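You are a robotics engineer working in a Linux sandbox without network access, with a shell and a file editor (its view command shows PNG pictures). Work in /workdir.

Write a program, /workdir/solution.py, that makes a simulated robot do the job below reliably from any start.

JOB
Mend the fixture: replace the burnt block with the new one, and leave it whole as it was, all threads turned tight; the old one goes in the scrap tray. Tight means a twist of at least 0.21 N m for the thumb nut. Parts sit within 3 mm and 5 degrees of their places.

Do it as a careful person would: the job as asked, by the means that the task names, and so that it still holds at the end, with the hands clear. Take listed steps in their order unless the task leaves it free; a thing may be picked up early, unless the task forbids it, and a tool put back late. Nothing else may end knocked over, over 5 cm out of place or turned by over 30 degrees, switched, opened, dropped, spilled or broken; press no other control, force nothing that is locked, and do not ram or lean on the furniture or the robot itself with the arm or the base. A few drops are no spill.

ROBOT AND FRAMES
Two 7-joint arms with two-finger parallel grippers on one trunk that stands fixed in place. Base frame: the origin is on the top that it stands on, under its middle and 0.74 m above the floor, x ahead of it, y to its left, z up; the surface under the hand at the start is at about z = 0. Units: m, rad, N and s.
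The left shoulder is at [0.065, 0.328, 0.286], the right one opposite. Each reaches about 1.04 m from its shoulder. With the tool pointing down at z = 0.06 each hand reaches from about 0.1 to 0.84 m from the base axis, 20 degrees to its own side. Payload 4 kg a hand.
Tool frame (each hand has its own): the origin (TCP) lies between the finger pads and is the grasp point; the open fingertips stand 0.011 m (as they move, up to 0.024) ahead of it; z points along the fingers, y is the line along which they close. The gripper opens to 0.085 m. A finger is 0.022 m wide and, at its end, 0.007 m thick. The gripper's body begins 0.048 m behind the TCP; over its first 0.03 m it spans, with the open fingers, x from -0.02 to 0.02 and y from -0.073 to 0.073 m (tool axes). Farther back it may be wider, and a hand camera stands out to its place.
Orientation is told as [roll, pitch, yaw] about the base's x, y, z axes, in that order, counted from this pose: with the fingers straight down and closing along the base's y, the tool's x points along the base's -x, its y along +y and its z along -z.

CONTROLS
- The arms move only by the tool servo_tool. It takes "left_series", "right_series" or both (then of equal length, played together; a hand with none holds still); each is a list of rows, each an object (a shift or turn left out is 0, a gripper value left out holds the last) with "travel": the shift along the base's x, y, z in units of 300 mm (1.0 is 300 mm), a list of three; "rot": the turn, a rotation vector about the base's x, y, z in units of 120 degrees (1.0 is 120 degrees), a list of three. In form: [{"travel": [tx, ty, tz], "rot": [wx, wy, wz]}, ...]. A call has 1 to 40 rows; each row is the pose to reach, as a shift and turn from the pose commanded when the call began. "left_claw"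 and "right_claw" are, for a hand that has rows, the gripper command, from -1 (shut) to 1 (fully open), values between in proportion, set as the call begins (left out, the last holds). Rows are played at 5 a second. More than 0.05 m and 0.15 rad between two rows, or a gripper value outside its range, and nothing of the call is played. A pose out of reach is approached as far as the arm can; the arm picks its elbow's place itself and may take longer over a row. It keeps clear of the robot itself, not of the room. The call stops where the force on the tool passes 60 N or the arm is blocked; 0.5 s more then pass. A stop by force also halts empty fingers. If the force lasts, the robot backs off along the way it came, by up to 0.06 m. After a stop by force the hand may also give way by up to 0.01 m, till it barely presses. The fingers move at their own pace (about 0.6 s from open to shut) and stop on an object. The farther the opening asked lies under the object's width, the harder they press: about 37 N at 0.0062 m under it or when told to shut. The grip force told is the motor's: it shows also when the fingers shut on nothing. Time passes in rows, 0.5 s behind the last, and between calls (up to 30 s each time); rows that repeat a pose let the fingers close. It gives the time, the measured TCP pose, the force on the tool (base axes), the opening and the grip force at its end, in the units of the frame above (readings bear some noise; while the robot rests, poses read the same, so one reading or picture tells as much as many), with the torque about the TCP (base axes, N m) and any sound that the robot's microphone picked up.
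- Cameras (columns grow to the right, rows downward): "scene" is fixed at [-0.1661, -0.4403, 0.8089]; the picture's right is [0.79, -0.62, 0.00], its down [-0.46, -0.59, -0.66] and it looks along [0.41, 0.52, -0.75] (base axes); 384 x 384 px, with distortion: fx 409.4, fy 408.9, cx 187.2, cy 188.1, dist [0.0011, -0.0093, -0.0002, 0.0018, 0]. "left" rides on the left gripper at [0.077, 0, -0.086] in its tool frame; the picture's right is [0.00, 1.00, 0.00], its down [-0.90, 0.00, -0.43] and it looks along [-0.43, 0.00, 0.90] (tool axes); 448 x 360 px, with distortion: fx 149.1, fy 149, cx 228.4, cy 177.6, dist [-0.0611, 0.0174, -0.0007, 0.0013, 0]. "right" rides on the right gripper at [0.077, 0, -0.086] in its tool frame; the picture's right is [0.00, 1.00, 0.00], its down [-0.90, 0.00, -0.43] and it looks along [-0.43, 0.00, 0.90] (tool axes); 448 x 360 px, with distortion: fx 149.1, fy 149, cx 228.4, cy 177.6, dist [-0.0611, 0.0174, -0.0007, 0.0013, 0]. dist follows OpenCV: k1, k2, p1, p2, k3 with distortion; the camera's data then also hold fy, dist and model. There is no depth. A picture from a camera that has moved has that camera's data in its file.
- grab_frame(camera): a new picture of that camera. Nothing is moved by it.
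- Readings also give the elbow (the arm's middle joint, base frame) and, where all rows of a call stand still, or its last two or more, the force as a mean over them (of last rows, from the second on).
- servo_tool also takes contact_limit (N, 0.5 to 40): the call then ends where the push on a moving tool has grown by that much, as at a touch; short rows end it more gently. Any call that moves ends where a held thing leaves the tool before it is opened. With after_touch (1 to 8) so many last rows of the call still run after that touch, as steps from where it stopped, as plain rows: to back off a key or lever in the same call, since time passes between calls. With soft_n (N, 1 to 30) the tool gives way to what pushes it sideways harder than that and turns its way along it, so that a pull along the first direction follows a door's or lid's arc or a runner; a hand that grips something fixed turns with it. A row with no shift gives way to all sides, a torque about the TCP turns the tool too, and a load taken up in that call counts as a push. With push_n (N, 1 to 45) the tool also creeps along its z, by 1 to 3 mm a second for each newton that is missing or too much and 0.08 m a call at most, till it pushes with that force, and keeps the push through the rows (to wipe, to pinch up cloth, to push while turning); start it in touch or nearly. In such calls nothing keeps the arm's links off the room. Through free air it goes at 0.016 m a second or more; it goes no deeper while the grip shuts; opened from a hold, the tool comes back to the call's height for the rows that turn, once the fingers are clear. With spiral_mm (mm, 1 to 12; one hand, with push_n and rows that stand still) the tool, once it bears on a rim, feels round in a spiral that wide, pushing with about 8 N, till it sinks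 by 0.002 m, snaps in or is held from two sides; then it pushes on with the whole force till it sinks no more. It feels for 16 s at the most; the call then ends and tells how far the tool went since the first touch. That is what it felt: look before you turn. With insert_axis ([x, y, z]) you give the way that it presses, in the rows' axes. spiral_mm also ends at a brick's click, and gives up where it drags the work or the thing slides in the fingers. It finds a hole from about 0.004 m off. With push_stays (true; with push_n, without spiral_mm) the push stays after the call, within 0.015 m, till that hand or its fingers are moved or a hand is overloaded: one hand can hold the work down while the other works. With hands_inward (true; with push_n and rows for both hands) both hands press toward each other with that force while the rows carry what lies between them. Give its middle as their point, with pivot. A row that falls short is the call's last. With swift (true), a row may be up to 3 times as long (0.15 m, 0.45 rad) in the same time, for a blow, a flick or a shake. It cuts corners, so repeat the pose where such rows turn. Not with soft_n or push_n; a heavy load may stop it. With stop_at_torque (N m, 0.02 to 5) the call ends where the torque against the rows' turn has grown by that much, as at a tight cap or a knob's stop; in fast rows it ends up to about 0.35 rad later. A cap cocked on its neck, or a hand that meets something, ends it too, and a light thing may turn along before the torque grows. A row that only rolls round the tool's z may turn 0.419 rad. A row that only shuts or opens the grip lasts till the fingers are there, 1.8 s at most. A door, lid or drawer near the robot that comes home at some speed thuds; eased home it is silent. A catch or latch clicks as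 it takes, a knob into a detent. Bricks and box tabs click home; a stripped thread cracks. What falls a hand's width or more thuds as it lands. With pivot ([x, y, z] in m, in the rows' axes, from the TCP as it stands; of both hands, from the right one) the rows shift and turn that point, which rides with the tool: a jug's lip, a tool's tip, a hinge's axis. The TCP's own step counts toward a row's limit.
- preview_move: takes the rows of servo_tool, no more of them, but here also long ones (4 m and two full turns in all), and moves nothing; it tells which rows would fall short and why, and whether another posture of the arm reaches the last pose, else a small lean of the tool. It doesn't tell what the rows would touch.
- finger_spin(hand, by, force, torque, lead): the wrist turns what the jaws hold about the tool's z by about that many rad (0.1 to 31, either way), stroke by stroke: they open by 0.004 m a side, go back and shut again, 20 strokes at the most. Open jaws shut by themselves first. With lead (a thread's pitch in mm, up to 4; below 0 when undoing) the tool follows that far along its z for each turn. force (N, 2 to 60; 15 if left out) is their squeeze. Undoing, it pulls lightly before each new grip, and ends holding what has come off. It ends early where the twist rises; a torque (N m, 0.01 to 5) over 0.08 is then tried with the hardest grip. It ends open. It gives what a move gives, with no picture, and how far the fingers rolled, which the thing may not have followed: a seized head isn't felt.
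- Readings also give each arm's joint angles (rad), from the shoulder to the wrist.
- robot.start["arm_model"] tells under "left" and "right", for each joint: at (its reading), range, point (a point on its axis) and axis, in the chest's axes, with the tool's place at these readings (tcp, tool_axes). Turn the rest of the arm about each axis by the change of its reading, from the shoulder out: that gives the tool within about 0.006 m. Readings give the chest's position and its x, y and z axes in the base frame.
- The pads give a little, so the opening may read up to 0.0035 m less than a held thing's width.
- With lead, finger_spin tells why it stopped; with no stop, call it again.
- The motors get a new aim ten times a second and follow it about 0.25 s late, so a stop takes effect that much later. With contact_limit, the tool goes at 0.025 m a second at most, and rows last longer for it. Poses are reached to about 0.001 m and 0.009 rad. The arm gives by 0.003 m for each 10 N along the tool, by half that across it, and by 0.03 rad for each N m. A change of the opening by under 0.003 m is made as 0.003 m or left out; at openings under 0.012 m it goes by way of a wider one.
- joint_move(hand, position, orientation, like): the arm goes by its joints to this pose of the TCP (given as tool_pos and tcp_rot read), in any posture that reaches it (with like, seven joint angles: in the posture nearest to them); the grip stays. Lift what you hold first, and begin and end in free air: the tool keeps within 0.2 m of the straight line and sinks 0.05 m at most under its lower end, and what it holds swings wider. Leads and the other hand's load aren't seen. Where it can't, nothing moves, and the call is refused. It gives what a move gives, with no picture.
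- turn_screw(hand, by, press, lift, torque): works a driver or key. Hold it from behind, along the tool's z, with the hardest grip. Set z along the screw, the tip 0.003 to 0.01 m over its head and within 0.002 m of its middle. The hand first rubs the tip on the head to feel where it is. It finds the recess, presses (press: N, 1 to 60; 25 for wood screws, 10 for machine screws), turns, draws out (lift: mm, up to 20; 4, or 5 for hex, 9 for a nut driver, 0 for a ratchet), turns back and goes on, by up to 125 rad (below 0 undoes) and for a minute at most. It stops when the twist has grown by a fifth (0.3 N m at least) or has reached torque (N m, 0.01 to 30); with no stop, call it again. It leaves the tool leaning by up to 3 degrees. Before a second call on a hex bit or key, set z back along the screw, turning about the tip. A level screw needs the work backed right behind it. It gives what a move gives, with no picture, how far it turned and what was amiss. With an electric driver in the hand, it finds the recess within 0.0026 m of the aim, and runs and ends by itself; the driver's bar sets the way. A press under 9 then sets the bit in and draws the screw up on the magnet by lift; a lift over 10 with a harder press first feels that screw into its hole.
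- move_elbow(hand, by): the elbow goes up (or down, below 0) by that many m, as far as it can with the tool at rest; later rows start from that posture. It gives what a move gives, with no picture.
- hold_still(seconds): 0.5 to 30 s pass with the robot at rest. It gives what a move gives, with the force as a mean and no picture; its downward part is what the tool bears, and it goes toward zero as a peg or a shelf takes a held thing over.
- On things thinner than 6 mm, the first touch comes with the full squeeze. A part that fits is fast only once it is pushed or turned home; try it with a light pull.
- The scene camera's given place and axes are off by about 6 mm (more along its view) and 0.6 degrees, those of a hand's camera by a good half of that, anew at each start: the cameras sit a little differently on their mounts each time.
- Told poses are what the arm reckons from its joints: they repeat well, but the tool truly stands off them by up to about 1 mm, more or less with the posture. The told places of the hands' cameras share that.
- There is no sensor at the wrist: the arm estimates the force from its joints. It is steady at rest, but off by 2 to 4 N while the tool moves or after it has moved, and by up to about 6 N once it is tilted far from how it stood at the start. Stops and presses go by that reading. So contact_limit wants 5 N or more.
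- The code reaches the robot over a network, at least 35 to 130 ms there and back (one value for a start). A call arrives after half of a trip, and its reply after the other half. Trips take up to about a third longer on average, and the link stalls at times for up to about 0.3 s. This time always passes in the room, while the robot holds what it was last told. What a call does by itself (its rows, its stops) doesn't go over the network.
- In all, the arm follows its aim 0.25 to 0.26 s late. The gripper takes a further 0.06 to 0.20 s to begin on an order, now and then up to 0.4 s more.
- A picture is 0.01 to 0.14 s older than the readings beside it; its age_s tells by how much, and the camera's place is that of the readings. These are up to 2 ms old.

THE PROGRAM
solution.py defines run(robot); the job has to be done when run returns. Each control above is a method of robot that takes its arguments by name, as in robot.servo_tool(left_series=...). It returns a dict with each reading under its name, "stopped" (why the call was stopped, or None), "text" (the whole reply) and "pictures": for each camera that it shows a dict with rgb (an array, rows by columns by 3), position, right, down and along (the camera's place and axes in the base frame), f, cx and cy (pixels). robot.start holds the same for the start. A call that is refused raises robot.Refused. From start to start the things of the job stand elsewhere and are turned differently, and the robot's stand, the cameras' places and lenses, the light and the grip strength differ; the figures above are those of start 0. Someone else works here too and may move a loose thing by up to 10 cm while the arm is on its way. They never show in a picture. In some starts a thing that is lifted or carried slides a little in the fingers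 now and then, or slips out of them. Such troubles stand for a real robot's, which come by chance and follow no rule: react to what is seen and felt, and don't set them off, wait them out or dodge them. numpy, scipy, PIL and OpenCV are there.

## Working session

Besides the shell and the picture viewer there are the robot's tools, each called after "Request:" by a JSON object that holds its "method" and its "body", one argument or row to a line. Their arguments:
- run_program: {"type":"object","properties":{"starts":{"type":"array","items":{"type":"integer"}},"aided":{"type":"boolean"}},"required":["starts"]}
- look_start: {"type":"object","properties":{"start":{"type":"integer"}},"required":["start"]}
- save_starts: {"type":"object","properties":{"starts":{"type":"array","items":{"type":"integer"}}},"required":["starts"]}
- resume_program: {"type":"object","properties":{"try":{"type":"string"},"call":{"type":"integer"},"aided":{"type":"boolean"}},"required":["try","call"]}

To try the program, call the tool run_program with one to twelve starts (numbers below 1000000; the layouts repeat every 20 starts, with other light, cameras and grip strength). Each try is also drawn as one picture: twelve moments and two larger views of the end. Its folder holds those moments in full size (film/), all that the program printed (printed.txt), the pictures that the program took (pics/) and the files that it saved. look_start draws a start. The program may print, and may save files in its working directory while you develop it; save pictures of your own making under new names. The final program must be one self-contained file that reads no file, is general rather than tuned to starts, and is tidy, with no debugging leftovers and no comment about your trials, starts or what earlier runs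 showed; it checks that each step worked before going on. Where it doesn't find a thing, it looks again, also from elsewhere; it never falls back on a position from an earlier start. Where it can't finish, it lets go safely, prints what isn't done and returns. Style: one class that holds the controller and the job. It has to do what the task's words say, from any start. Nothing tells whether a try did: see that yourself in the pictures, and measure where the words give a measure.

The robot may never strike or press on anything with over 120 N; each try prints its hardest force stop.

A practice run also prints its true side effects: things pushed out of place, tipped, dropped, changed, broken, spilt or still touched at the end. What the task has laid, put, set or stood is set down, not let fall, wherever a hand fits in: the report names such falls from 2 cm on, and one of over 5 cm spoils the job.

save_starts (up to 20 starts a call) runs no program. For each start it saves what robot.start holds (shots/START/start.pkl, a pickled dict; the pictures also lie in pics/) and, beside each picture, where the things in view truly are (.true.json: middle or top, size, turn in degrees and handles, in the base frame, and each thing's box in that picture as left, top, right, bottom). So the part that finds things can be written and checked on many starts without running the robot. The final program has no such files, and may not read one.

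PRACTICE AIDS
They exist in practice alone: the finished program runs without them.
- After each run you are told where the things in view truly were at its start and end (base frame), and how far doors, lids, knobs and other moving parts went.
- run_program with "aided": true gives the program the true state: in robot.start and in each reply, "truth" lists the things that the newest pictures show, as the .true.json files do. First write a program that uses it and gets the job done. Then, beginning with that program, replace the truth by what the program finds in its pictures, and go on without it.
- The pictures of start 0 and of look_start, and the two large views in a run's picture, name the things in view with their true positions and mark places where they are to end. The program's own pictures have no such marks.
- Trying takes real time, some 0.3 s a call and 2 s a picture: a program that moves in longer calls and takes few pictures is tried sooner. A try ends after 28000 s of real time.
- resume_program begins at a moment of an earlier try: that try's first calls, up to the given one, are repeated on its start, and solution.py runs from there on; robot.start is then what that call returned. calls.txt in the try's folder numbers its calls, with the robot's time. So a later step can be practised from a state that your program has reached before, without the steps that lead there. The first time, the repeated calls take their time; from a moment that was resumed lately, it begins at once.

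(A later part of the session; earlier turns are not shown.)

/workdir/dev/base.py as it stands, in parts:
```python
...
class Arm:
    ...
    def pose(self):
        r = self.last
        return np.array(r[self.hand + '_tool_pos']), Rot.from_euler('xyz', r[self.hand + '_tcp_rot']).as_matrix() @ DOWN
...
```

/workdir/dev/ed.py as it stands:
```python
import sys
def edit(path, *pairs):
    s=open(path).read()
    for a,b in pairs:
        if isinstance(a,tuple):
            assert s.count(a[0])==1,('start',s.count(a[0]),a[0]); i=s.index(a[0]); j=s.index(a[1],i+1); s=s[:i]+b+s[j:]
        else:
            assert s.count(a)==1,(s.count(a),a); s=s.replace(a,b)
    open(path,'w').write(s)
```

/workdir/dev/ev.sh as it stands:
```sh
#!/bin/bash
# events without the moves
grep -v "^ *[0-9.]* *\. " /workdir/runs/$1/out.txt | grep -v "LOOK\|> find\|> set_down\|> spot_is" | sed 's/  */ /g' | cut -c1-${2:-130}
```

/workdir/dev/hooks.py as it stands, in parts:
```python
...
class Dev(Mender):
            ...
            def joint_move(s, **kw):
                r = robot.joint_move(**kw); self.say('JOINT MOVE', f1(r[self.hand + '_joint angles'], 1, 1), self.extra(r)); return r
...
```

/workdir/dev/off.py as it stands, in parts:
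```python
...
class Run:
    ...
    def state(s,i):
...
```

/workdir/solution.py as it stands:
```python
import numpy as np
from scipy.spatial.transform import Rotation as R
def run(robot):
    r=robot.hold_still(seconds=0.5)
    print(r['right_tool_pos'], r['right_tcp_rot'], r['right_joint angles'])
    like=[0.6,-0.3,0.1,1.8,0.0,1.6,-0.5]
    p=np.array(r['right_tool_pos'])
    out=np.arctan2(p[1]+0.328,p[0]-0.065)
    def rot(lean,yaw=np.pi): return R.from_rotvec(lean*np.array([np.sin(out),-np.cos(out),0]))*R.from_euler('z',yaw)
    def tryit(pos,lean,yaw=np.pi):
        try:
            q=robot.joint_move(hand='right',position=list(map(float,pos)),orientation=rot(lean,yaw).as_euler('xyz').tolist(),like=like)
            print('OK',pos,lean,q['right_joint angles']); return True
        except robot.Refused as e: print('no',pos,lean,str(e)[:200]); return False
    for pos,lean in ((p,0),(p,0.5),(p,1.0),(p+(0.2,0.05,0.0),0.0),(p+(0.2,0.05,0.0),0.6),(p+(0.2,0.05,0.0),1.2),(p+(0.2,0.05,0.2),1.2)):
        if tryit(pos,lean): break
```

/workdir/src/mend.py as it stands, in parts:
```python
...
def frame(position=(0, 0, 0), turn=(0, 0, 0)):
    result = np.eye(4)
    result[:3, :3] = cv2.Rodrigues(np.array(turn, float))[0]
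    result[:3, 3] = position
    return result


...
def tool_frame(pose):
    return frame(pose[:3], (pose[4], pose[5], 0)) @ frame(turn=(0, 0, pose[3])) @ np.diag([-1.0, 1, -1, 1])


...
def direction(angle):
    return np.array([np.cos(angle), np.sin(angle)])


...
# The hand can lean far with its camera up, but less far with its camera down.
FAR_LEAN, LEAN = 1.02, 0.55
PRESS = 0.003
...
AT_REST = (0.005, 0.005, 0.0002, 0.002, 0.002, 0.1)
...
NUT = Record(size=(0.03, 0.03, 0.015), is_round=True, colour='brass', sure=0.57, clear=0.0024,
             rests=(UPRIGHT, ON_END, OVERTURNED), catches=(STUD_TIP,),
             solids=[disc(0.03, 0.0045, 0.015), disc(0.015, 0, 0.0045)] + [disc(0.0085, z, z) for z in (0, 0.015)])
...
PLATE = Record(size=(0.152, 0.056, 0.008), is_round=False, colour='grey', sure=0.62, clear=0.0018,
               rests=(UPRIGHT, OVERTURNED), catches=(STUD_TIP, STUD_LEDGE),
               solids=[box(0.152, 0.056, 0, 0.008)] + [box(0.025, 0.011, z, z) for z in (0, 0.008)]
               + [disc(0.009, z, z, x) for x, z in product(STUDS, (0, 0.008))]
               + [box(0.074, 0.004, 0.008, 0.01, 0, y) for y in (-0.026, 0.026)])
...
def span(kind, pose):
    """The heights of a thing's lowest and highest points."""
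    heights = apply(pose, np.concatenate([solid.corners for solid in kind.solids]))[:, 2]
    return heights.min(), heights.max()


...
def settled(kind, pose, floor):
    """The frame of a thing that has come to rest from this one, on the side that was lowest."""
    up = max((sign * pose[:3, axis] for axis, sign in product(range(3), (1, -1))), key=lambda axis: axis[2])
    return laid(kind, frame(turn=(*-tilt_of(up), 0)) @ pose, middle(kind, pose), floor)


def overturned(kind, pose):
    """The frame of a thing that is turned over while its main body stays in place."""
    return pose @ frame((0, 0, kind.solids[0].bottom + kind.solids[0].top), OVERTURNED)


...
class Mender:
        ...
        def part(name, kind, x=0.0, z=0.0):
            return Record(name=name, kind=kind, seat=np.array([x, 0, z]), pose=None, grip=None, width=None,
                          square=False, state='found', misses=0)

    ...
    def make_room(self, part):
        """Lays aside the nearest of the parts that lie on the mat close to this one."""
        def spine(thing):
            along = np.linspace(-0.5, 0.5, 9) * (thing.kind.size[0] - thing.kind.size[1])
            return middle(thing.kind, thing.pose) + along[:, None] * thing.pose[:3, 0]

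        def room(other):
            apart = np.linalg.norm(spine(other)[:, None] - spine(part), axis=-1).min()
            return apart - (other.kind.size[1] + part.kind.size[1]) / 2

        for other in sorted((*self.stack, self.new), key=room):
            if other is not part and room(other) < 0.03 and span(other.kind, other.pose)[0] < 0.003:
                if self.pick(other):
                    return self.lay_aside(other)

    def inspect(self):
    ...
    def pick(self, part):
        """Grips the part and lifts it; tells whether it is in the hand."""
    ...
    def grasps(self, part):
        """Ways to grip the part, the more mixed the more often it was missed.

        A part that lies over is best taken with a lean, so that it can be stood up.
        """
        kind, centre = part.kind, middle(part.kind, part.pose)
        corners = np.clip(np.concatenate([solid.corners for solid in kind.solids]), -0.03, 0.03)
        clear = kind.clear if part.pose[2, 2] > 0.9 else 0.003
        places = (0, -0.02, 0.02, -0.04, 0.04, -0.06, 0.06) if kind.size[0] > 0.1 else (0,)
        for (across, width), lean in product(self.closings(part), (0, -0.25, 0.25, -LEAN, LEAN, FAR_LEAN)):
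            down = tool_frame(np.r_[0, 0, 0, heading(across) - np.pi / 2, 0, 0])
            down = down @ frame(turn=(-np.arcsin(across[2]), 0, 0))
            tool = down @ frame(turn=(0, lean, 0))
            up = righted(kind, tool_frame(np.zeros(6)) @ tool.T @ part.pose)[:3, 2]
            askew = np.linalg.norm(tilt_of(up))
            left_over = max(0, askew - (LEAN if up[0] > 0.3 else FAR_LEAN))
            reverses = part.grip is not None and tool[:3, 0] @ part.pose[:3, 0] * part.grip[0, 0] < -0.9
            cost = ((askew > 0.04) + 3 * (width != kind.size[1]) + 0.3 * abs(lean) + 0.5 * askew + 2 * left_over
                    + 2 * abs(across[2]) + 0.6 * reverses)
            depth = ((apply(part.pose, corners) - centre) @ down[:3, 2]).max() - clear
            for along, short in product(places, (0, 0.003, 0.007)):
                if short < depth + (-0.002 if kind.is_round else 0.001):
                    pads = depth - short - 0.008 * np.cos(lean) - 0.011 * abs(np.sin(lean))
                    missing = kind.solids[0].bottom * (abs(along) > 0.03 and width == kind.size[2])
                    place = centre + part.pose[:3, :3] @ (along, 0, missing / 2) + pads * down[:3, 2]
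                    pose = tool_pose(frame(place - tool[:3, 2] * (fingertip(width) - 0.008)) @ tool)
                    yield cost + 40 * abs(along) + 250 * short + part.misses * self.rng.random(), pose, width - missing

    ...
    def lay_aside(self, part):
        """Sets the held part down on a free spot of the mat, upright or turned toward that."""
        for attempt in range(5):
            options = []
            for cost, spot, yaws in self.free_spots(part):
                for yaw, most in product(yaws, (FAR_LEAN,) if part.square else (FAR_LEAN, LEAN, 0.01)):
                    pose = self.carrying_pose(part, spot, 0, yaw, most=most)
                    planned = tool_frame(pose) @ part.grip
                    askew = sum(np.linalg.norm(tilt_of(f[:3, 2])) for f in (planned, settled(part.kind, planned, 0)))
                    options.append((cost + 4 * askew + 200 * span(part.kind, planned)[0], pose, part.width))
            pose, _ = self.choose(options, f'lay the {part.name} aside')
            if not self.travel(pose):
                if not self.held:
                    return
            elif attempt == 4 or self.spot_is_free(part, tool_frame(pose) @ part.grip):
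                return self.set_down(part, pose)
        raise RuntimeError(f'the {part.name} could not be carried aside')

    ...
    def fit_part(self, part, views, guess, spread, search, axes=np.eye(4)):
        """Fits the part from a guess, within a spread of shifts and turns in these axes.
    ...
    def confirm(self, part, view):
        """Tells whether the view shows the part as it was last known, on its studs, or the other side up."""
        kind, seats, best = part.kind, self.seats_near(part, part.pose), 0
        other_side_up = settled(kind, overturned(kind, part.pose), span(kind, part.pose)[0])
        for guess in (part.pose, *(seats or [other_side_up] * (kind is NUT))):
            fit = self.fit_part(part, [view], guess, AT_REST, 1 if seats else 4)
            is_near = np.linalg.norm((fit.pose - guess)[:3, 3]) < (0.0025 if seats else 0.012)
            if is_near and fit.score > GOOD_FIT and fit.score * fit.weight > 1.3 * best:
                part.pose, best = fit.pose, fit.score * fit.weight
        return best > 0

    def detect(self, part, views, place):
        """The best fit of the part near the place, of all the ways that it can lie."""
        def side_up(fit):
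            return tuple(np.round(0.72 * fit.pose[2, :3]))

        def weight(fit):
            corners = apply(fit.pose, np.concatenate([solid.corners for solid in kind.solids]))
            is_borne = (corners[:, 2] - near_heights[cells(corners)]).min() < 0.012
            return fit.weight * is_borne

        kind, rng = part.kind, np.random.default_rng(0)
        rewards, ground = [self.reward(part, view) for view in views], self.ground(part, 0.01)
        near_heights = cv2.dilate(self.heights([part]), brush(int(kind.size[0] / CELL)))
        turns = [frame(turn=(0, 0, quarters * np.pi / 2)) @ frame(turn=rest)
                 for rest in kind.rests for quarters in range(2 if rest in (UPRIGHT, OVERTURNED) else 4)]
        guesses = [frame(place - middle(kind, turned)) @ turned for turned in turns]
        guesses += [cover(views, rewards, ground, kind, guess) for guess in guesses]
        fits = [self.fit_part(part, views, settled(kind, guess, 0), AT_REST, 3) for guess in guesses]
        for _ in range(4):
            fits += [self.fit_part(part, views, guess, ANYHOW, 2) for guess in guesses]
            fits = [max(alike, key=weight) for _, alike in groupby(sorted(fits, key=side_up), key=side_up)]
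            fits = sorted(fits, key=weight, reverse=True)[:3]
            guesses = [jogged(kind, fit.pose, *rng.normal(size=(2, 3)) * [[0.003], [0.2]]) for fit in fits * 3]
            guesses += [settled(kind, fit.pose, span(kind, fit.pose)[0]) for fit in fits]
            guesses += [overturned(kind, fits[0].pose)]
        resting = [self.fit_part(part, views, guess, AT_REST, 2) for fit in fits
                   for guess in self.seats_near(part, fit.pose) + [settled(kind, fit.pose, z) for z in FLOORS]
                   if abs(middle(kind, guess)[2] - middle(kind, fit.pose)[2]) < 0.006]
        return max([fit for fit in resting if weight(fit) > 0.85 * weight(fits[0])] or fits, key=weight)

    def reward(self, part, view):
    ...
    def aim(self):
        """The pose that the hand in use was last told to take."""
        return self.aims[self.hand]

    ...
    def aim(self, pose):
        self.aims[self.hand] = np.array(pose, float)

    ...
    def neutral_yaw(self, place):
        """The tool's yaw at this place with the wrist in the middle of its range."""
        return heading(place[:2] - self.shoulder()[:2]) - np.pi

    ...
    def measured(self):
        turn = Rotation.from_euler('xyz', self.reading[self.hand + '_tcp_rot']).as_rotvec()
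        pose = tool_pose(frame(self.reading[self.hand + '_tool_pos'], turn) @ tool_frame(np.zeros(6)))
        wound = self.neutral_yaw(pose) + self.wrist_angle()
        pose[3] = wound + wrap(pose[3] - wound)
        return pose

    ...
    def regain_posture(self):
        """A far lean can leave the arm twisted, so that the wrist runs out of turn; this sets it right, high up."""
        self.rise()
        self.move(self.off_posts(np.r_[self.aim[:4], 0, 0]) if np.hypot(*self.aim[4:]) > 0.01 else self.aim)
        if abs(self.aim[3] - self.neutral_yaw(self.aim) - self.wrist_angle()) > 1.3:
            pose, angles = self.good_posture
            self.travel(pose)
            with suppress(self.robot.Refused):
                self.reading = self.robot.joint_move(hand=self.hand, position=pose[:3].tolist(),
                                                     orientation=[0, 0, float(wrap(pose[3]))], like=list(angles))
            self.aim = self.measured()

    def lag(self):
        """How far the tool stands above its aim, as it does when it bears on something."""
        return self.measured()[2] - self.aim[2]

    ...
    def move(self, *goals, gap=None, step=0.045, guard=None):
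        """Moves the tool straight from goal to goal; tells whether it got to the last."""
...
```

```bash
cd /workdir/dev; cat > /tmp/v.py <<'E'
import sys; sys.path.insert(0,'/workdir/dev')
from off import *
for name in ('033_start55','033_start28','033_start30','033_start31','033_start32','033_start37','032_start50','032_start47'):
    r=Run(name); out=[]
    for i,l in enumerate(r.L):
        t=[t for t in l['truth'] if t['name']=='nest plate' and 'centre' in t]
        if not t or not l['doing'] or l['doing'][1]!=1 or l['doing'][0] not in('find','examine','grasp') or t[0]['centre'][2]>0.007 or t[0]['tilt'] not in (0,180): continue
        m,v,l=r.state(i); t=t[0]
        if np.linalg.norm(l['aim'][:2]-t['centre'][:2])>0.13: continue
        up=frame((*t['centre'][:2],0),(0,0,np.radians(t['yaw']))); dn=settled(PLATE,overturned(PLATE,up),0)
        a,b=[m.fit_part(m.plate,[v],g,AT_REST,2) for g in (up,dn)]
        out.append(f"{t['tilt']}: {a.score:.2f}/{a.weight:.0f} {b.score:.2f}/{b.weight:.0f}")
    print(name,' | '.join(out[::max(1,len(out)//10)]))
E
python /tmp/v.py
```

```text
033_start55 180: 0.71/111 0.88/147 | 180: 0.72/114 0.91/154 | 180: 0.73/115 0.81/131 | 180: 0.58/75 0.85/114 | 180: 0.67/103 0.74/117 | 180: 0.63/86 0.91/123 | 180: 0.69/108 0.71/111 | 180: 0.69/107 0.73/116 | 180: 0.64/88 0.90/110 | 180: 0.70/109 0.72/113 | 180: 0.74/127 0.93/125
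033_start28 0: 0.93/171 0.90/121 | 0: 0.91/152 0.83/135 | 0: 0.84/126 0.73/92
033_start30 0: 0.87/157 0.83/111 | 0: 0.89/163 0.88/118 | 0: 0.85/129 0.74/93 | 0: 0.89/164 0.90/120 | 0: 0.83/124 0.73/92
033_start31 0: 0.89/151 0.86/113 | 0: 0.89/151 0.86/114 | 0: 0.83/138 0.64/95 | 0: 0.84/139 0.65/98 | 0: 0.84/127 0.75/95 | 0: 0.90/166 0.88/118 | 0: 0.90/153 0.88/117 | 0: 0.83/126 0.69/86 | 0: 0.88/161 0.85/114 | 0: 0.81/121 0.66/81
033_start32 0: 0.19/-1 0.19/-3 | 0: 0.03/-1 0.02/-2 | 0: 0.00/-0 0.00/0
033_start37 0: 0.89/163 0.85/112 | 0: 0.89/146 0.85/145 | 0: 0.82/122 0.69/84
032_start50 0: 0.93/173 0.88/109 | 0: 0.94/162 0.90/121 | 0: 0.85/129 0.75/95
032_start47 0: 0.84/151 0.81/106 | 0: 0.84/137 0.84/145 | 0: 0.79/129 0.65/78
```

```bash
cd /workdir/dev; cat > /tmp/v.py <<'E'
import sys; sys.path.insert(0,'/workdir/dev')
from off import *
r=Run('033_start55')
for tt in (679.6,696.7,769.4,799.6):
    j=min(range(len(r.L)),key=lambda i:abs(r.L[i]['time']-tt))
    vs=[r.state(i)[1] for i in (j-2,j-1,j)]; m,_,l=r.state(j)
    t=[t for t in l['truth'] if t['name']=='nest plate'][0]
    up=frame((*t['centre'][:2],0),(0,0,np.radians(t['yaw']))); dn=settled(PLATE,overturned(PLATE,up),0)
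    a,b=[m.fit_part(m.plate,vs,g,AT_REST,2) for g in (up,dn)]
    print(tt,f"{a.score:.2f}/{a.weight:.0f} {b.score:.2f}/{b.weight:.0f}", [ (f"{m.fit_part(m.plate,[v],up,AT_REST,2).weight:.0f}",f"{m.fit_part(m.plate,[v],dn,AT_REST,2).weight:.0f}") for v in vs])
E
python /tmp/v.py
```

```text
679.6 0.65/342 0.79/330 [('103', '117'), ('103', '102'), ('128', '112')]
696.7 0.67/366 0.79/356 [('130', '123'), ('108', '111'), ('111', '121')]
769.4 0.66/369 0.80/399 [('107', '116'), ('112', '163'), ('89', '132')]
799.6 0.67/362 0.77/348 [('130', '123'), ('109', '113'), ('108', '114')]
```

```bash
cd /workdir; cat > /tmp/e.py <<'E'
import sys; sys.path.insert(0,'/workdir/dev')
from ed import edit
edit('/workdir/src/mend.py',
("""        return max([fit for fit in resting if weight(fit) > 0.85 * weight(fits[0])] or fits, key=weight)
""", """        resting = [fit for fit in resting if weight(fit) > 0.85 * weight(fits[0])]
        return max(resting, key=lambda fit: fit.score * weight(fit), default=fits[0])
"""),
("[other_side_up] * (kind is NUT))", "[other_side_up] * (kind is NUT or kind is PLATE))"),
(("""            with suppress(self.robot.Refused):
""", """    def lag(self):"""), """            for lean in (0, 0.5, 1):
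                tilt = Rotation.from_rotvec((*lean * direction(self.neutral_yaw(pose) + np.pi / 2), 0))
                turn = (tilt * Rotation.from_rotvec((0, 0, pose[3]))).as_euler('xyz')
                with suppress(self.robot.Refused):
                    self.reading = self.robot.joint_move(hand=self.hand, position=pose[:3].tolist(),
                                                         orientation=turn.tolist(), like=list(angles))
                    break
            self.aim = self.measured()
            self.move(np.r_[self.aim[:4], 0, 0])

"""),
("""                for yaw, most in product(yaws, (FAR_LEAN,) if part.square else (FAR_LEAN, LEAN, 0.01)):
""", """                for yaw, most in product(yaws, (FAR_LEAN,) if part.square else (TIPPING_LEAN, FAR_LEAN, LEAN, 0.01)):
"""),
("""                    options.append((cost + 4 * askew + 200 * span(part.kind, planned)[0], pose, part.width))
""", """                    risk = 200 * span(part.kind, planned)[0] + 2 * (most > FAR_LEAN)
                    options.append((cost + 4 * askew + risk, pose, part.width))
"""),
("FAR_LEAN, LEAN = 1.02, 0.55", "TIPPING_LEAN, FAR_LEAN, LEAN = 1.3, 1.02, 0.55"),
)
E
python /tmp/e.py; awk 'length>120' src/mend.py; cd dev; python t_det.py all 2>&1 | grep -v "^OK" | head -8 | cut -c1-100; cat > /tmp/v.py <<'E'
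import sys; sys.path.insert(0,'/workdir/dev')
from off import *
r=Run('033_start55')
class Stop(Exception): pass
for i,l in enumerate(r.L):
    if 500<l['time']<640 and l['parts'][1][3]:
        m,v,l=r.state(i); part=m.held
        m.can_reach=lambda p: True
        def travel(p,gap=None):
            pl=tool_frame(p)@part.grip; print(l['time'],'pose',p,'low %.3f'%span(part.kind,pl)[0],'up',pl[:3,2], 'was',l['aim']); raise Stop
        m.travel=travel
        try: m.lay_aside(part)
        except Stop: pass
E
python /tmp/v.py
```

```text
BAD 10 sleeve z 9 t 90 0.83 e3.2 t77 y0      rank 0/9  2s
BAD 12 bar    z13 t 90 0.49 e91.7 t104 y-14  rank 0/4  4s
BAD 22 bar    z11 t180 0.27 e77.0 t90 y-81   rank 0/3  4s
BAD 35 block  z25 t 44 0.58 e3.4 t17 y-1     rank 0/1  4s
BAD 44 nut    z 8 t180 0.71 e1.3 t0 y0       rank 0/1  3s
BAD 45 nut    z 8 t180 0.74 e0.7 t0 y0       rank 0/2  4s
BAD 55 plate  z65 t 55 0.22 e26.9 t175 y19   rank 0/3  3s
BAD 57 block  z15 t 90 0.68 e5.8 t106 y0     rank 0/1  5s
518.8 pose [ 0.38 -0.27  0.08 -3.93 -0.72 -0.72] low 0.000 up [ 0.69 -0.69 -0.2 ] was [ 0.38 -0.27  0.14 -3.93 -0.72 -0.72]
569.3 pose [ 0.35 -0.28  0.07 -1.57 -0.55 -0.  ] low -0.000 up [ 0.   -0.72 -0.7 ] was [ 0.35 -0.28  0.14 -1.57 -0.55 -0.  ]
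618.6 pose [ 0.37 -0.27  0.08 -3.93 -0.72 -0.72] low -0.000 up [ 0.71 -0.71 -0.  ] was [ 0.37 -0.27  0.14 -3.93 -0.72 -0.72]
```

```bash
cd /workdir; cat > /tmp/e.py <<'E'
import sys; sys.path.insert(0,'/workdir/dev')
from ed import edit
edit('/workdir/src/mend.py',
("""        resting = [fit for fit in resting if weight(fit) > 0.85 * weight(fits[0])]
        return max(resting, key=lambda fit: fit.score * weight(fit), default=fits[0])
""", """        return max([fit for fit in resting if weight(fit) > 0.85 * weight(fits[0])] or fits, key=weight)
"""),
("(TIPPING_LEAN, FAR_LEAN, LEAN, 0.01)", "(FAR_LEAN, LEAN, 0.01)"),
("""                    risk = 200 * span(part.kind, planned)[0] + 2 * (most > FAR_LEAN)
                    options.append((cost + 4 * askew + risk, pose, part.width))
""", """                    options.append((cost + 4 * askew + 200 * span(part.kind, planned)[0], pose, part.width))
"""),
("TIPPING_LEAN, FAR_LEAN, LEAN = 1.3, 1.02, 0.55", "FAR_LEAN, LEAN = 1.02, 0.55"),
)
E
python /tmp/e.py; diff dev/mend_033.py src/mend.py; dev/ev.sh 033_start32 130 | grep "DETECT\|SLIP\|NOT SQ\|FALSE\|preview\|make_room\|SPIN\|leant" | head -40
```

```text
1087c1087
<         for guess in (part.pose, *(seats or [other_side_up] * (kind is NUT))):
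---
>         for guess in (part.pose, *(seats or [other_side_up] * (kind is NUT or kind is PLATE))):
1289,1291c1289,1295
<             with suppress(self.robot.Refused):
<                 self.reading = self.robot.joint_move(hand=self.hand, position=pose[:3].tolist(),
<                                                      orientation=[0, 0, float(wrap(pose[3]))], like=list(angles))
---
>             for lean in (0, 0.5, 1):
>                 tilt = Rotation.from_rotvec((*lean * direction(self.neutral_yaw(pose) + np.pi / 2), 0))
>                 turn = (tilt * Rotation.from_rotvec((0, 0, pose[3]))).as_euler('xyz')
>                 with suppress(self.robot.Refused):
>                     self.reading = self.robot.joint_move(hand=self.hand, position=pose[:3].tolist(),
>                                                          orientation=turn.tolist(), like=list(angles))
>                     break
1292a1297
>             self.move(np.r_[self.aim[:4], 0, 0])
 66.7 DETECT scrap tray 0.81 place [47.5 -197.5 20.0] at [44.8 -199.2 14.1] up [0.00 0.00 1.00] E [-0.2 0.8 0.1] yaw 0.1 tilt 0/0
 83.4 DETECT new block 0.70 place [145.0 -20.0 20.0] at [141.0 -21.5 12.5] up [-0.00 0.00 1.00] E [0.1 0.5 -0.5] yaw -0.9 tilt 0/0
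 252.0 < comes_loose FALSE
 446.1 SLIP sleeve at [326.4 -259.8 145.0]
 462.7 DETECT sleeve 0.94 place [326.9 -260.2 15.0] at [327.1 -260.1 15.1] up [-0.00 0.00 -1.00] E [0.1 -0.1 0.1] yaw 0.0 tilt 0/0
 489.8 DETECT sleeve 0.78 place [410.0 -252.5 20.0] at [406.7 -246.1 10.1] up [0.93 0.38 -0.00] E [-0.3 -0.1 1.1] yaw -0.0 tilt 90
 506.6 NOT SQUARE sleeve width 0.02 up in tool [0.97 -0.00 -0.25] at [-13.4 0.0 22.8]
 586.5 SLIP nest plate at [262.6 -80.3 145.0]
 604.6 DETECT nest plate 0.82 place [235.0 -117.5 20.0] at [231.0 -72.3 9.7] up [-0.23 -0.03 0.97] E [-0.0 0.7 -0.4] yaw 0.0 tilt 
 623.1 NOT SQUARE nest plate width 0.056 up in tool [0.00 0.00 -1.00] at [-39.1 -0.0 22.1]
 709.1 DETECT new block 0.70 place [102.5 127.5 20.0] at [100.5 128.8 28.5] up [0.11 0.08 0.99] E [-1.0 0.5 -0.5] yaw -0.9 tilt 8/
 724.0 NOT SQUARE new block width 0.03 up in tool [0.13 0.00 -0.99] at [-2.1 -0.0 26.0]
 929.9 < pick FALSE
 937.5 DETECT bridge bar 0.81 place [345.6 -390.2 11.0] at [345.7 -390.1 11.1] up [-0.00 0.00 1.00] E [-0.3 -0.1 0.1] yaw -0.0 til
 958.3 NOT SQUARE bridge bar width 0.026 up in tool [0.00 0.00 -1.00] at [-20.0 -0.0 32.8]
1002.8 < bed FALSE
1069.2 SLIP thumb nut at [110.8 73.3 145.0]
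1071.1 < sits_true FALSE
1082.6 DETECT thumb nut 0.73 place [205.0 127.5 20.0] at [206.8 127.4 7.5] up [-0.00 -0.00 -1.00] E [-0.2 0.4 -0.5] yaw 0.0 tilt 0
1098.4 < grasp FALSE
1098.4 < pick FALSE
1107.7 DETECT thumb nut 0.69 place [206.7 127.0 7.5] at [206.7 127.4 7.5] up [-0.00 0.00 -1.00] E [-0.3 0.4 -0.5] yaw 0.0 tilt 0/1
1125.5 < grasp FALSE
1125.5 < pick FALSE
1125.5 > make_room thumb nut
1133.8 DETECT thumb nut 0.72 place [207.3 128.8 7.5] at [207.3 128.6 7.5] up [-0.00 -0.00 -1.00] E [0.3 -0.4 -0.5] yaw -0.0 tilt 0
1153.9 NOT SQUARE thumb nut width 0.03 up in tool [0.00 -0.00 1.00] at [0.3 0.0 15.2]
1193.8 DETECT thumb nut 0.71 place [360.0 -312.5 20.0] at [356.8 -310.4 7.5] up [-0.00 0.00 -1.00] E [-0.2 -0.4 -0.5] yaw -0.0 til
1213.2 NOT SQUARE thumb nut width 0.03 up in tool [0.52 -0.00 0.85] at [0.6 0.0 15.9]
1218.6 preview right hand would fall short: row 9 (row 9: the arm would meet the robot's body; short by 0.09 m and 0.0 rad; anothe
1243.2 DETECT thumb nut 0.71 place [330.0 -215.0 20.0] at [327.4 -216.3 7.5] up [0.00 0.00 -1.00] E [0.4 -0.3 -0.5] yaw 0.0 tilt 0
1262.6 NOT SQUARE thumb nut width 0.03 up in tool [-0.85 -0.00 0.52] at [-1.8 0.0 15.5]
1297.4 < grasp FALSE
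1297.4 < pick FALSE
1307.0 DETECT thumb nut 0.70 place [343.0 -257.5 15.2] at [343.5 -257.7 15.1] up [-0.60 0.80 0.00] E [-0.8 2.1 1.1] yaw -0.0 tilt 
1327.2 NOT SQUARE thumb nut width 0.03 up in tool [0.85 -0.00 -0.52] at [-5.9 0.0 19.4]
1467.3 SPIN 6.423 the twist at the wrist rose to the torque asked for [0.1043, 0.0697, 0.101] 
1504.0 SPIN 0.367 the twist at the wrist rose to the torque asked for [0.1048, 0.0702, 0.1007] 
1665.0 SPIN 8.151 the twist at the wrist rose to the torque asked for [0.1055, 0.1901, 0.1022] 
1729.7 SPIN 0.716 the twist at the wrist rose to the torque asked for [0.1054, 0.19, 0.101] 
```

```bash
cd /workdir; cat > /tmp/e.py <<'E'
import sys; sys.path.insert(0,'/workdir/dev')
from ed import edit
edit('/workdir/src/mend.py',
("""        A part that lies over is best taken with a lean, so that it can be stood up.
""", """        A part that lies over is best taken with a lean, so that it can be stood up. Away from its middle,
        the bar is thinner by its pad.
"""),
("""                    missing = kind.solids[0].bottom * (abs(along) > 0.03 and width == kind.size[2])
                    place = centre + part.pose[:3, :3] @ (along, 0, missing / 2) + pads * down[:3, 2]
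""", """                    thinner = kind.solids[0].bottom * (abs(along) > 0.03 and width == kind.size[2])
                    place = centre + part.pose[:3, :3] @ (along, 0, thinner / 2) + pads * down[:3, 2]
"""),
("pose, width - missing", "pose, width - thinner"),
("""            if other is not part and room(other) < 0.03 and span(other.kind, other.pose)[0] < 0.003:
                if self.pick(other):
                    return self.lay_aside(other)
""", """            is_in_the_way = other is not part and room(other) < 0.03 and span(other.kind, other.pose)[0] < 0.003
            if is_in_the_way and self.pick(other):
                return self.lay_aside(other)
"""),
)
E
python /tmp/e.py; awk 'length>120' src/mend.py; python -m pyflakes src/mend.py 2>&1 | head; cp src/mend.py solution.py; cp src/mend.py dev/mend_035.py; python -c "import solution"; grep -n "open(\|pickle\|truth\|print" solution.py
```

```text
python3.13: No module named pyflakes
492:                print(f'Stopped: {trouble}. Not done:', '; '.join(step[0] for step in steps[number:]))
1202:        footprint = np.zeros(MAP.shape[:2], np.uint8)
1204:        cv2.fillConvexPoly(footprint, cv2.convexHull(np.stack(cells(corners)[::-1], 1).astype(np.int32)), 1)
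1206:        covered = (from_above(view, shown * (1 - view.colours['mat']), 0) > 0.7) & (distance_from(footprint) < 0.008)
1208:            self.taken_spots.append(MAP[covered | (footprint > 0)])
```

Request:
{"method": "run_program", "body": {
  "starts": [160,161,162,163,164,165,166,167,168,169]
}}

```text
start 160: the program ran to its end; ended at 1009 s after 527 calls; force stops 0; side effects: none; picture: runs/035_start160/film.png
truly, at the start (base frame, m): new block middle [0.192, -0.017, 0.013], turned 38.0 degrees; nest plate middle [0.205, 0.13, 0.033], turned -90.0 degrees; bridge bar middle [0.205, 0.13, 0.065], turned -90.0 degrees; thumb nut middle [0.205, 0.19, 0.083], turned -90.0 degrees; thumb nut middle [0.205, 0.07, 0.083], turned -90.0 degrees; scrap tray top [0.145, -0.2, 0.004], turned -93.0 degrees; fixture leaflet middle [0.5, 0.174, 0.133], turned -84.0 degrees; scrap tray middle [0.145, -0.2, 0.014], turned -93.0 degrees
truly, at the end (base frame, m): new block middle [0.205, 0.13, 0.025], turned 90.0 degrees; nest plate middle [0.205, 0.13, 0.033], turned -90.0 degrees; bridge bar middle [0.205, 0.131, 0.065], turned -90.0 degrees; white sleeve middle [0.205, 0.07, 0.051], turned -86.0 degrees; thumb nut middle [0.205, 0.19, 0.083], turned 9.0 degrees; thumb nut middle [0.205, 0.07, 0.083], turned 28.0 degrees; burnt block middle [0.146, -0.202, 0.017], turned -118.0 degrees; scrap tray top [0.145, -0.2, 0.004], turned -93.0 degrees; scrap tray middle [0.145, -0.2, 0.014], turned -93.0 degrees

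start 161: the program ran to its end; ended at 1054 s after 551 calls; force stops 0; side effects: none; picture: runs/035_start161/film.png
truly, at the start (base frame, m): new block middle [0.068, 0.102, 0.013], turned 130.0 degrees; nest plate middle [0.205, 0.23, 0.033], turned -90.0 degrees; bridge bar middle [0.205, 0.23, 0.065], turned -90.0 degrees; white sleeve middle [0.205, 0.29, 0.051], turned -90.0 degrees; white sleeve middle [0.205, 0.17, 0.051], turned -90.0 degrees; thumb nut middle [0.205, 0.29, 0.083], turned -90.0 degrees; thumb nut middle [0.205, 0.17, 0.083], turned -90.0 degrees; burnt block middle [0.205, 0.23, 0.025], turned -90.0 degrees; scrap tray top [0.145, -0.1, 0.004], turned -93.0 degrees; fixture leaflet middle [0.442, 0.327, 0.133], turned -79.0 degrees; scrap tray middle [0.145, -0.1, 0.014], turned -93.0 degrees
truly, at the end (base frame, m): new block middle [0.205, 0.23, 0.025], turned 90.0 degrees; nest plate middle [0.205, 0.231, 0.033], turned -90.0 degrees; bridge bar middle [0.206, 0.23, 0.065], turned -90.0 degrees; white sleeve middle [0.206, 0.29, 0.051], turned -83.0 degrees; white sleeve middle [0.205, 0.171, 0.051], turned -83.0 degrees; thumb nut middle [0.205, 0.29, 0.083], turned 81.0 degrees; thumb nut middle [0.205, 0.17, 0.083], turned 30.0 degrees; burnt block middle [0.146, -0.08, 0.017], turned -107.0 degrees; scrap tray top [0.145, -0.1, 0.004], turned -93.0 degrees; scrap tray middle [0.145, -0.1, 0.014], turned -93.0 degrees

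start 162: the program ran to its end; ended at 960 s after 495 calls; force stops 0; side effects: none; picture: runs/035_start162/film.png
truly, at the start (base frame, m): new block middle [0.071, 0.093, 0.013], turned 64.0 degrees; nest plate middle [0.205, 0.13, 0.033], turned -90.0 degrees; bridge bar middle [0.205, 0.13, 0.065], turned -90.0 degrees; white sleeve middle [0.205, 0.19, 0.051], turned -90.0 degrees; white sleeve middle [0.205, 0.07, 0.051], turned -90.0 degrees; thumb nut middle [0.205, 0.19, 0.083], turned -90.0 degrees; thumb nut middle [0.205, 0.07, 0.083], turned -90.0 degrees; scrap tray top [0.137, -0.08, 0.004], turned -98.0 degrees; fixture leaflet middle [0.471, 0.171, 0.133], turned -78.0 degrees; scrap tray middle [0.137, -0.08, 0.014], turned -98.0 degrees
truly, at the end (base frame, m): new block middle [0.205, 0.13, 0.025], turned 90.0 degrees; nest plate middle [0.205, 0.129, 0.033], turned -90.0 degrees; bridge bar middle [0.205, 0.13, 0.065], turned -90.0 degrees; thumb nut middle [0.205, 0.19, 0.083], turned 91.0 degrees; thumb nut middle [0.205, 0.07, 0.083], turned -3.0 degrees; burnt block middle [0.137, -0.079, 0.017], turned -106.0 degrees; scrap tray top [0.137, -0.08, 0.004], turned -98.0 degrees; scrap tray middle [0.137, -0.08, 0.014], turned -98.0 degrees

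start 163: the program ran to its end; ended at 1000 s after 499 calls; force stops 0; side effects: none; picture: runs/035_start163/film.png
truly, at the start (base frame, m): new block middle [0.056, 0.165, 0.013], turned 140.0 degrees; nest plate middle [0.205, 0.13, 0.033], turned -90.0 degrees; bridge bar middle [0.205, 0.13, 0.065], turned -90.0 degrees; white sleeve middle [0.205, 0.19, 0.051], turned -90.0 degrees; white sleeve middle [0.205, 0.07, 0.051], turned -90.0 degrees; thumb nut middle [0.205, 0.19, 0.083], turned -90.0 degrees; thumb nut middle [0.205, 0.07, 0.083], turned -90.0 degrees; scrap tray top [0.154, -0.057, 0.004], turned -25.0 degrees; fixture leaflet middle [0.473, 0.202, 0.133], turned -75.0 degrees; scrap tray middle [0.154, -0.057, 0.014], turned -25.0 degrees
truly, at the end (base frame, m): new block middle [0.205, 0.13, 0.025], turned -90.0 degrees; nest plate middle [0.205, 0.13, 0.033], turned -90.0 degrees; bridge bar middle [0.205, 0.13, 0.065], turned -90.0 degrees; thumb nut middle [0.205, 0.19, 0.083], turned 1.0 degrees; thumb nut middle [0.205, 0.07, 0.083], turned -3.0 degrees; burnt block middle [0.154, -0.055, 0.017], turned -99.0 degrees; scrap tray top [0.154, -0.057, 0.004], turned -25.0 degrees; scrap tray middle [0.154, -0.057, 0.014], turned -25.0 degrees

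start 164: the program ran to its end; ended at 995 s after 524 calls; force stops 0; side effects: none; picture: runs/035_start164/film.png
truly, at the start (base frame, m): new block middle [0.213, -0.049, 0.013], turned 167.0 degrees; nest plate middle [0.205, 0.13, 0.033], turned -90.0 degrees; bridge bar middle [0.205, 0.13, 0.065], turned -90.0 degrees; white sleeve middle [0.205, 0.19, 0.051], turned -90.0 degrees; white sleeve middle [0.205, 0.07, 0.051], turned -90.0 degrees; thumb nut middle [0.205, 0.19, 0.083], turned -90.0 degrees; thumb nut middle [0.205, 0.07, 0.083], turned -90.0 degrees; burnt block middle [0.205, 0.13, 0.025], turned -90.0 degrees; scrap tray top [0.145, -0.2, 0.004], turned -93.0 degrees; fixture leaflet middle [0.503, 0.203, 0.133], turned -93.0 degrees; scrap tray middle [0.145, -0.2, 0.014], turned -93.0 degrees
truly, at the end (base frame, m): new block middle [0.205, 0.13, 0.025], turned -90.0 degrees; nest plate middle [0.205, 0.13, 0.033], turned -90.0 degrees; bridge bar middle [0.205, 0.129, 0.065], turned -90.0 degrees; white sleeve middle [0.206, 0.19, 0.051], turned -54.0 degrees; white sleeve middle [0.205, 0.071, 0.051], turned -129.0 degrees; thumb nut middle [0.205, 0.19, 0.083], turned 116.0 degrees; thumb nut middle [0.205, 0.07, 0.083], turned -5.0 degrees; burnt block middle [0.148, -0.202, 0.017], turned -116.0 degrees; scrap tray top [0.145, -0.2, 0.004], turned -93.0 degrees; scrap tray middle [0.145, -0.2, 0.014], turned -93.0 degrees

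start 165: the program ran to its end; ended at 1080 s after 574 calls; force stops 0; side effects: none; picture: runs/035_start165/film.png
truly, at the start (base frame, m): new block middle [0.236, 0.169, 0.013], turned 52.0 degrees; nest plate middle [0.155, 0.13, 0.033], turned -90.0 degrees; bridge bar middle [0.155, 0.13, 0.065], turned -90.0 degrees; white sleeve middle [0.155, 0.19, 0.051], turned -90.0 degrees; white sleeve middle [0.155, 0.07, 0.051], turned -90.0 degrees; thumb nut middle [0.155, 0.19, 0.083], turned -90.0 degrees; thumb nut middle [0.155, 0.07, 0.083], turned -90.0 degrees; scrap tray top [0.189, -0.132, 0.004], turned -176.0 degrees; fixture leaflet middle [0.423, 0.082, 0.133], turned -81.0 degrees; scrap tray middle [0.189, -0.132, 0.014], turned -176.0 degrees
truly, at the end (base frame, m): new block middle [0.155, 0.13, 0.025], turned 90.0 degrees; nest plate middle [0.156, 0.13, 0.033], turned -90.0 degrees; bridge bar middle [0.156, 0.131, 0.065], turned -90.0 degrees; white sleeve middle [0.155, 0.07, 0.051], turned -76.0 degrees; thumb nut middle [0.155, 0.19, 0.083], turned 144.0 degrees; thumb nut middle [0.155, 0.07, 0.083], turned 30.0 degrees; burnt block middle [0.208, -0.129, 0.017], turned -117.0 degrees; scrap tray top [0.189, -0.132, 0.004], turned -176.0 degrees; scrap tray middle [0.189, -0.132, 0.014], turned -176.0 degrees; fixture leaflet middle [0.423, 0.082, 0.133], turned -81.0 degrees

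start 166: the program ran to its end; ended at 1185 s after 622 calls; force stops 0; side effects: none; picture: runs/035_start166/film.png
truly, at the start (base frame, m): new block middle [0.073, 0.092, 0.013], turned -102.0 degrees; nest plate middle [0.205, 0.13, 0.033], turned -90.0 degrees; bridge bar middle [0.205, 0.13, 0.065], turned -90.0 degrees; white sleeve middle [0.205, 0.19, 0.051], turned -90.0 degrees; white sleeve middle [0.205, 0.07, 0.051], turned -90.0 degrees; thumb nut middle [0.205, 0.19, 0.083], turned -90.0 degrees; thumb nut middle [0.205, 0.07, 0.083], turned -90.0 degrees; burnt block middle [0.205, 0.13, 0.025], turned -90.0 degrees; scrap tray top [0.145, -0.2, 0.004], turned -93.0 degrees; fixture leaflet middle [0.463, 0.147, 0.133], turned -84.0 degrees
truly, at the end (base frame, m): new block middle [0.205, 0.13, 0.025], turned -90.0 degrees; nest plate middle [0.206, 0.131, 0.033], turned -90.0 degrees; bridge bar middle [0.205, 0.13, 0.065], turned -90.0 degrees; white sleeve middle [0.205, 0.07, 0.051], turned -66.0 degrees; thumb nut middle [0.205, 0.19, 0.083], turned 2.0 degrees; thumb nut middle [0.205, 0.07, 0.083], turned 132.0 degrees; burnt block middle [0.142, -0.208, 0.017], turned -118.0 degrees; scrap tray top [0.145, -0.2, 0.004], turned -93.0 degrees; scrap tray middle [0.145, -0.2, 0.014], turned -93.0 degrees

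start 167: the program ran to its end; ended at 997 s after 513 calls; force stops 0; side effects: none; picture: runs/035_start167/film.png
truly, at the start (base frame, m): new block middle [0.111, 0.202, 0.013], turned -62.0 degrees; nest plate middle [0.205, 0.13, 0.033], turned -90.0 degrees; bridge bar middle [0.205, 0.13, 0.065], turned -90.0 degrees; white sleeve middle [0.205, 0.19, 0.051], turned -90.0 degrees; white sleeve middle [0.205, 0.07, 0.051], turned -90.0 degrees; thumb nut middle [0.205, 0.19, 0.083], turned -90.0 degrees; thumb nut middle [0.205, 0.07, 0.083], turned -90.0 degrees; scrap tray top [0.145, -0.2, 0.004], turned -93.0 degrees; fixture leaflet middle [0.439, 0.176, 0.133], turned -82.0 degrees; scrap tray middle [0.145, -0.2, 0.014], turned -93.0 degrees
truly, at the end (base frame, m): new block middle [0.205, 0.13, 0.025], turned 90.0 degrees; nest plate middle [0.205, 0.131, 0.033], turned -90.0 degrees; bridge bar middle [0.205, 0.13, 0.065], turned -90.0 degrees; white sleeve middle [0.205, 0.07, 0.051], turned -118.0 degrees; thumb nut middle [0.205, 0.19, 0.083], turned 23.0 degrees; thumb nut middle [0.205, 0.07, 0.083], turned 14.0 degrees; burnt block middle [0.148, -0.196, 0.017], turned -117.0 degrees; scrap tray top [0.145, -0.2, 0.004], turned -93.0 degrees; scrap tray middle [0.145, -0.2, 0.014], turned -93.0 degrees

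start 168: the program ran to its end; ended at 1242 s after 679 calls; force stops 0; side effects: none; picture: runs/035_start168/film.png
truly, at the start (base frame, m): new block middle [0.245, -0.015, 0.013], turned 31.0 degrees; nest plate middle [0.205, 0.13, 0.033], turned -90.0 degrees; bridge bar middle [0.205, 0.13, 0.065], turned -90.0 degrees; white sleeve middle [0.205, 0.19, 0.051], turned -90.0 degrees; white sleeve middle [0.205, 0.07, 0.051], turned -90.0 degrees; thumb nut middle [0.205, 0.19, 0.083], turned -90.0 degrees; thumb nut middle [0.205, 0.07, 0.083], turned -90.0 degrees; burnt block middle [0.205, 0.13, 0.025], turned -90.0 degrees; scrap tray top [0.145, -0.2, 0.004], turned -93.0 degrees; fixture leaflet middle [0.497, 0.179, 0.133], turned -82.0 degrees; scrap tray middle [0.145, -0.2, 0.014], turned -93.0 degrees
truly, at the end (base frame, m): new block middle [0.205, 0.13, 0.025], turned 90.0 degrees; nest plate middle [0.205, 0.13, 0.033], turned -90.0 degrees; bridge bar middle [0.206, 0.131, 0.065], turned -90.0 degrees; white sleeve middle [0.205, 0.19, 0.051], turned -78.0 degrees; white sleeve middle [0.205, 0.071, 0.051], turned -73.0 degrees; thumb nut middle [0.205, 0.19, 0.083], turned 30.0 degrees; thumb nut middle [0.205, 0.07, 0.083], turned -3.0 degrees; burnt block middle [0.147, -0.204, 0.017], turned -118.0 degrees; scrap tray top [0.145, -0.2, 0.004], turned -93.0 degrees; scrap tray middle [0.145, -0.2, 0.014], turned -93.0 degrees

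start 169: the program ran to its end; ended at 1641 s after 874 calls; force stops 0; side effects: none; picture: runs/035_start169/film.png
truly, at the start (base frame, m): new block middle [0.073, 0.101, 0.013], turned -60.0 degrees; nest plate middle [0.205, 0.13, 0.033], turned -90.0 degrees; bridge bar middle [0.205, 0.13, 0.065], turned -90.0 degrees; white sleeve middle [0.205, 0.19, 0.051], turned -90.0 degrees; white sleeve middle [0.205, 0.07, 0.051], turned -90.0 degrees; thumb nut middle [0.205, 0.19, 0.083], turned -90.0 degrees; thumb nut middle [0.205, 0.07, 0.083], turned -90.0 degrees; scrap tray top [0.26, -0.077, 0.004], turned 121.0 degrees; fixture leaflet middle [0.477, 0.247, 0.133], turned -77.0 degrees; scrap tray middle [0.26, -0.077, 0.014], turned 121.0 degrees
truly, at the end (base frame, m): new block middle [0.205, 0.13, 0.025], turned -90.0 degrees; nest plate middle [0.206, 0.13, 0.033], turned -90.0 degrees; bridge bar middle [0.205, 0.13, 0.065], turned -90.0 degrees; white sleeve middle [0.206, 0.19, 0.051], turned -99.0 degrees; white sleeve middle [0.206, 0.07, 0.051], turned -73.0 degrees; thumb nut middle [0.205, 0.19, 0.083], turned 77.0 degrees; thumb nut middle [0.205, 0.07, 0.083], turned 66.0 degrees; burnt block middle [0.263, -0.079, 0.017], turned -128.0 degrees; scrap tray top [0.26, -0.08, 0.004], turned 120.0 degrees; scrap tray middle [0.26, -0.08, 0.014], turned 120.0 degrees
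```

```bash
cd /workdir && cmp src/mend.py solution.py && echo same && ls runs | tail -15 && for s in 166 168 169; do echo == $s; ls runs/035_start$s; cat runs/035_start$s/printed.txt | head -40; wc -l runs/035_start$s/calls.txt; done
```

```text
same
033_start38
033_start39
033_start55
033_start57
034_start38
035_start160
035_start161
035_start162
035_start163
035_start164
035_start165
035_start166
035_start167
035_start168
035_start169
== 166
calls.txt
film
film.png
pics
printed.txt
solution.py
622 runs/035_start166/calls.txt
== 168
calls.txt
film
film.png
pics
printed.txt
solution.py
679 runs/035_start168/calls.txt
== 169
calls.txt
film
film.png
pics
printed.txt
solution.py
874 runs/035_start169/calls.txt
```

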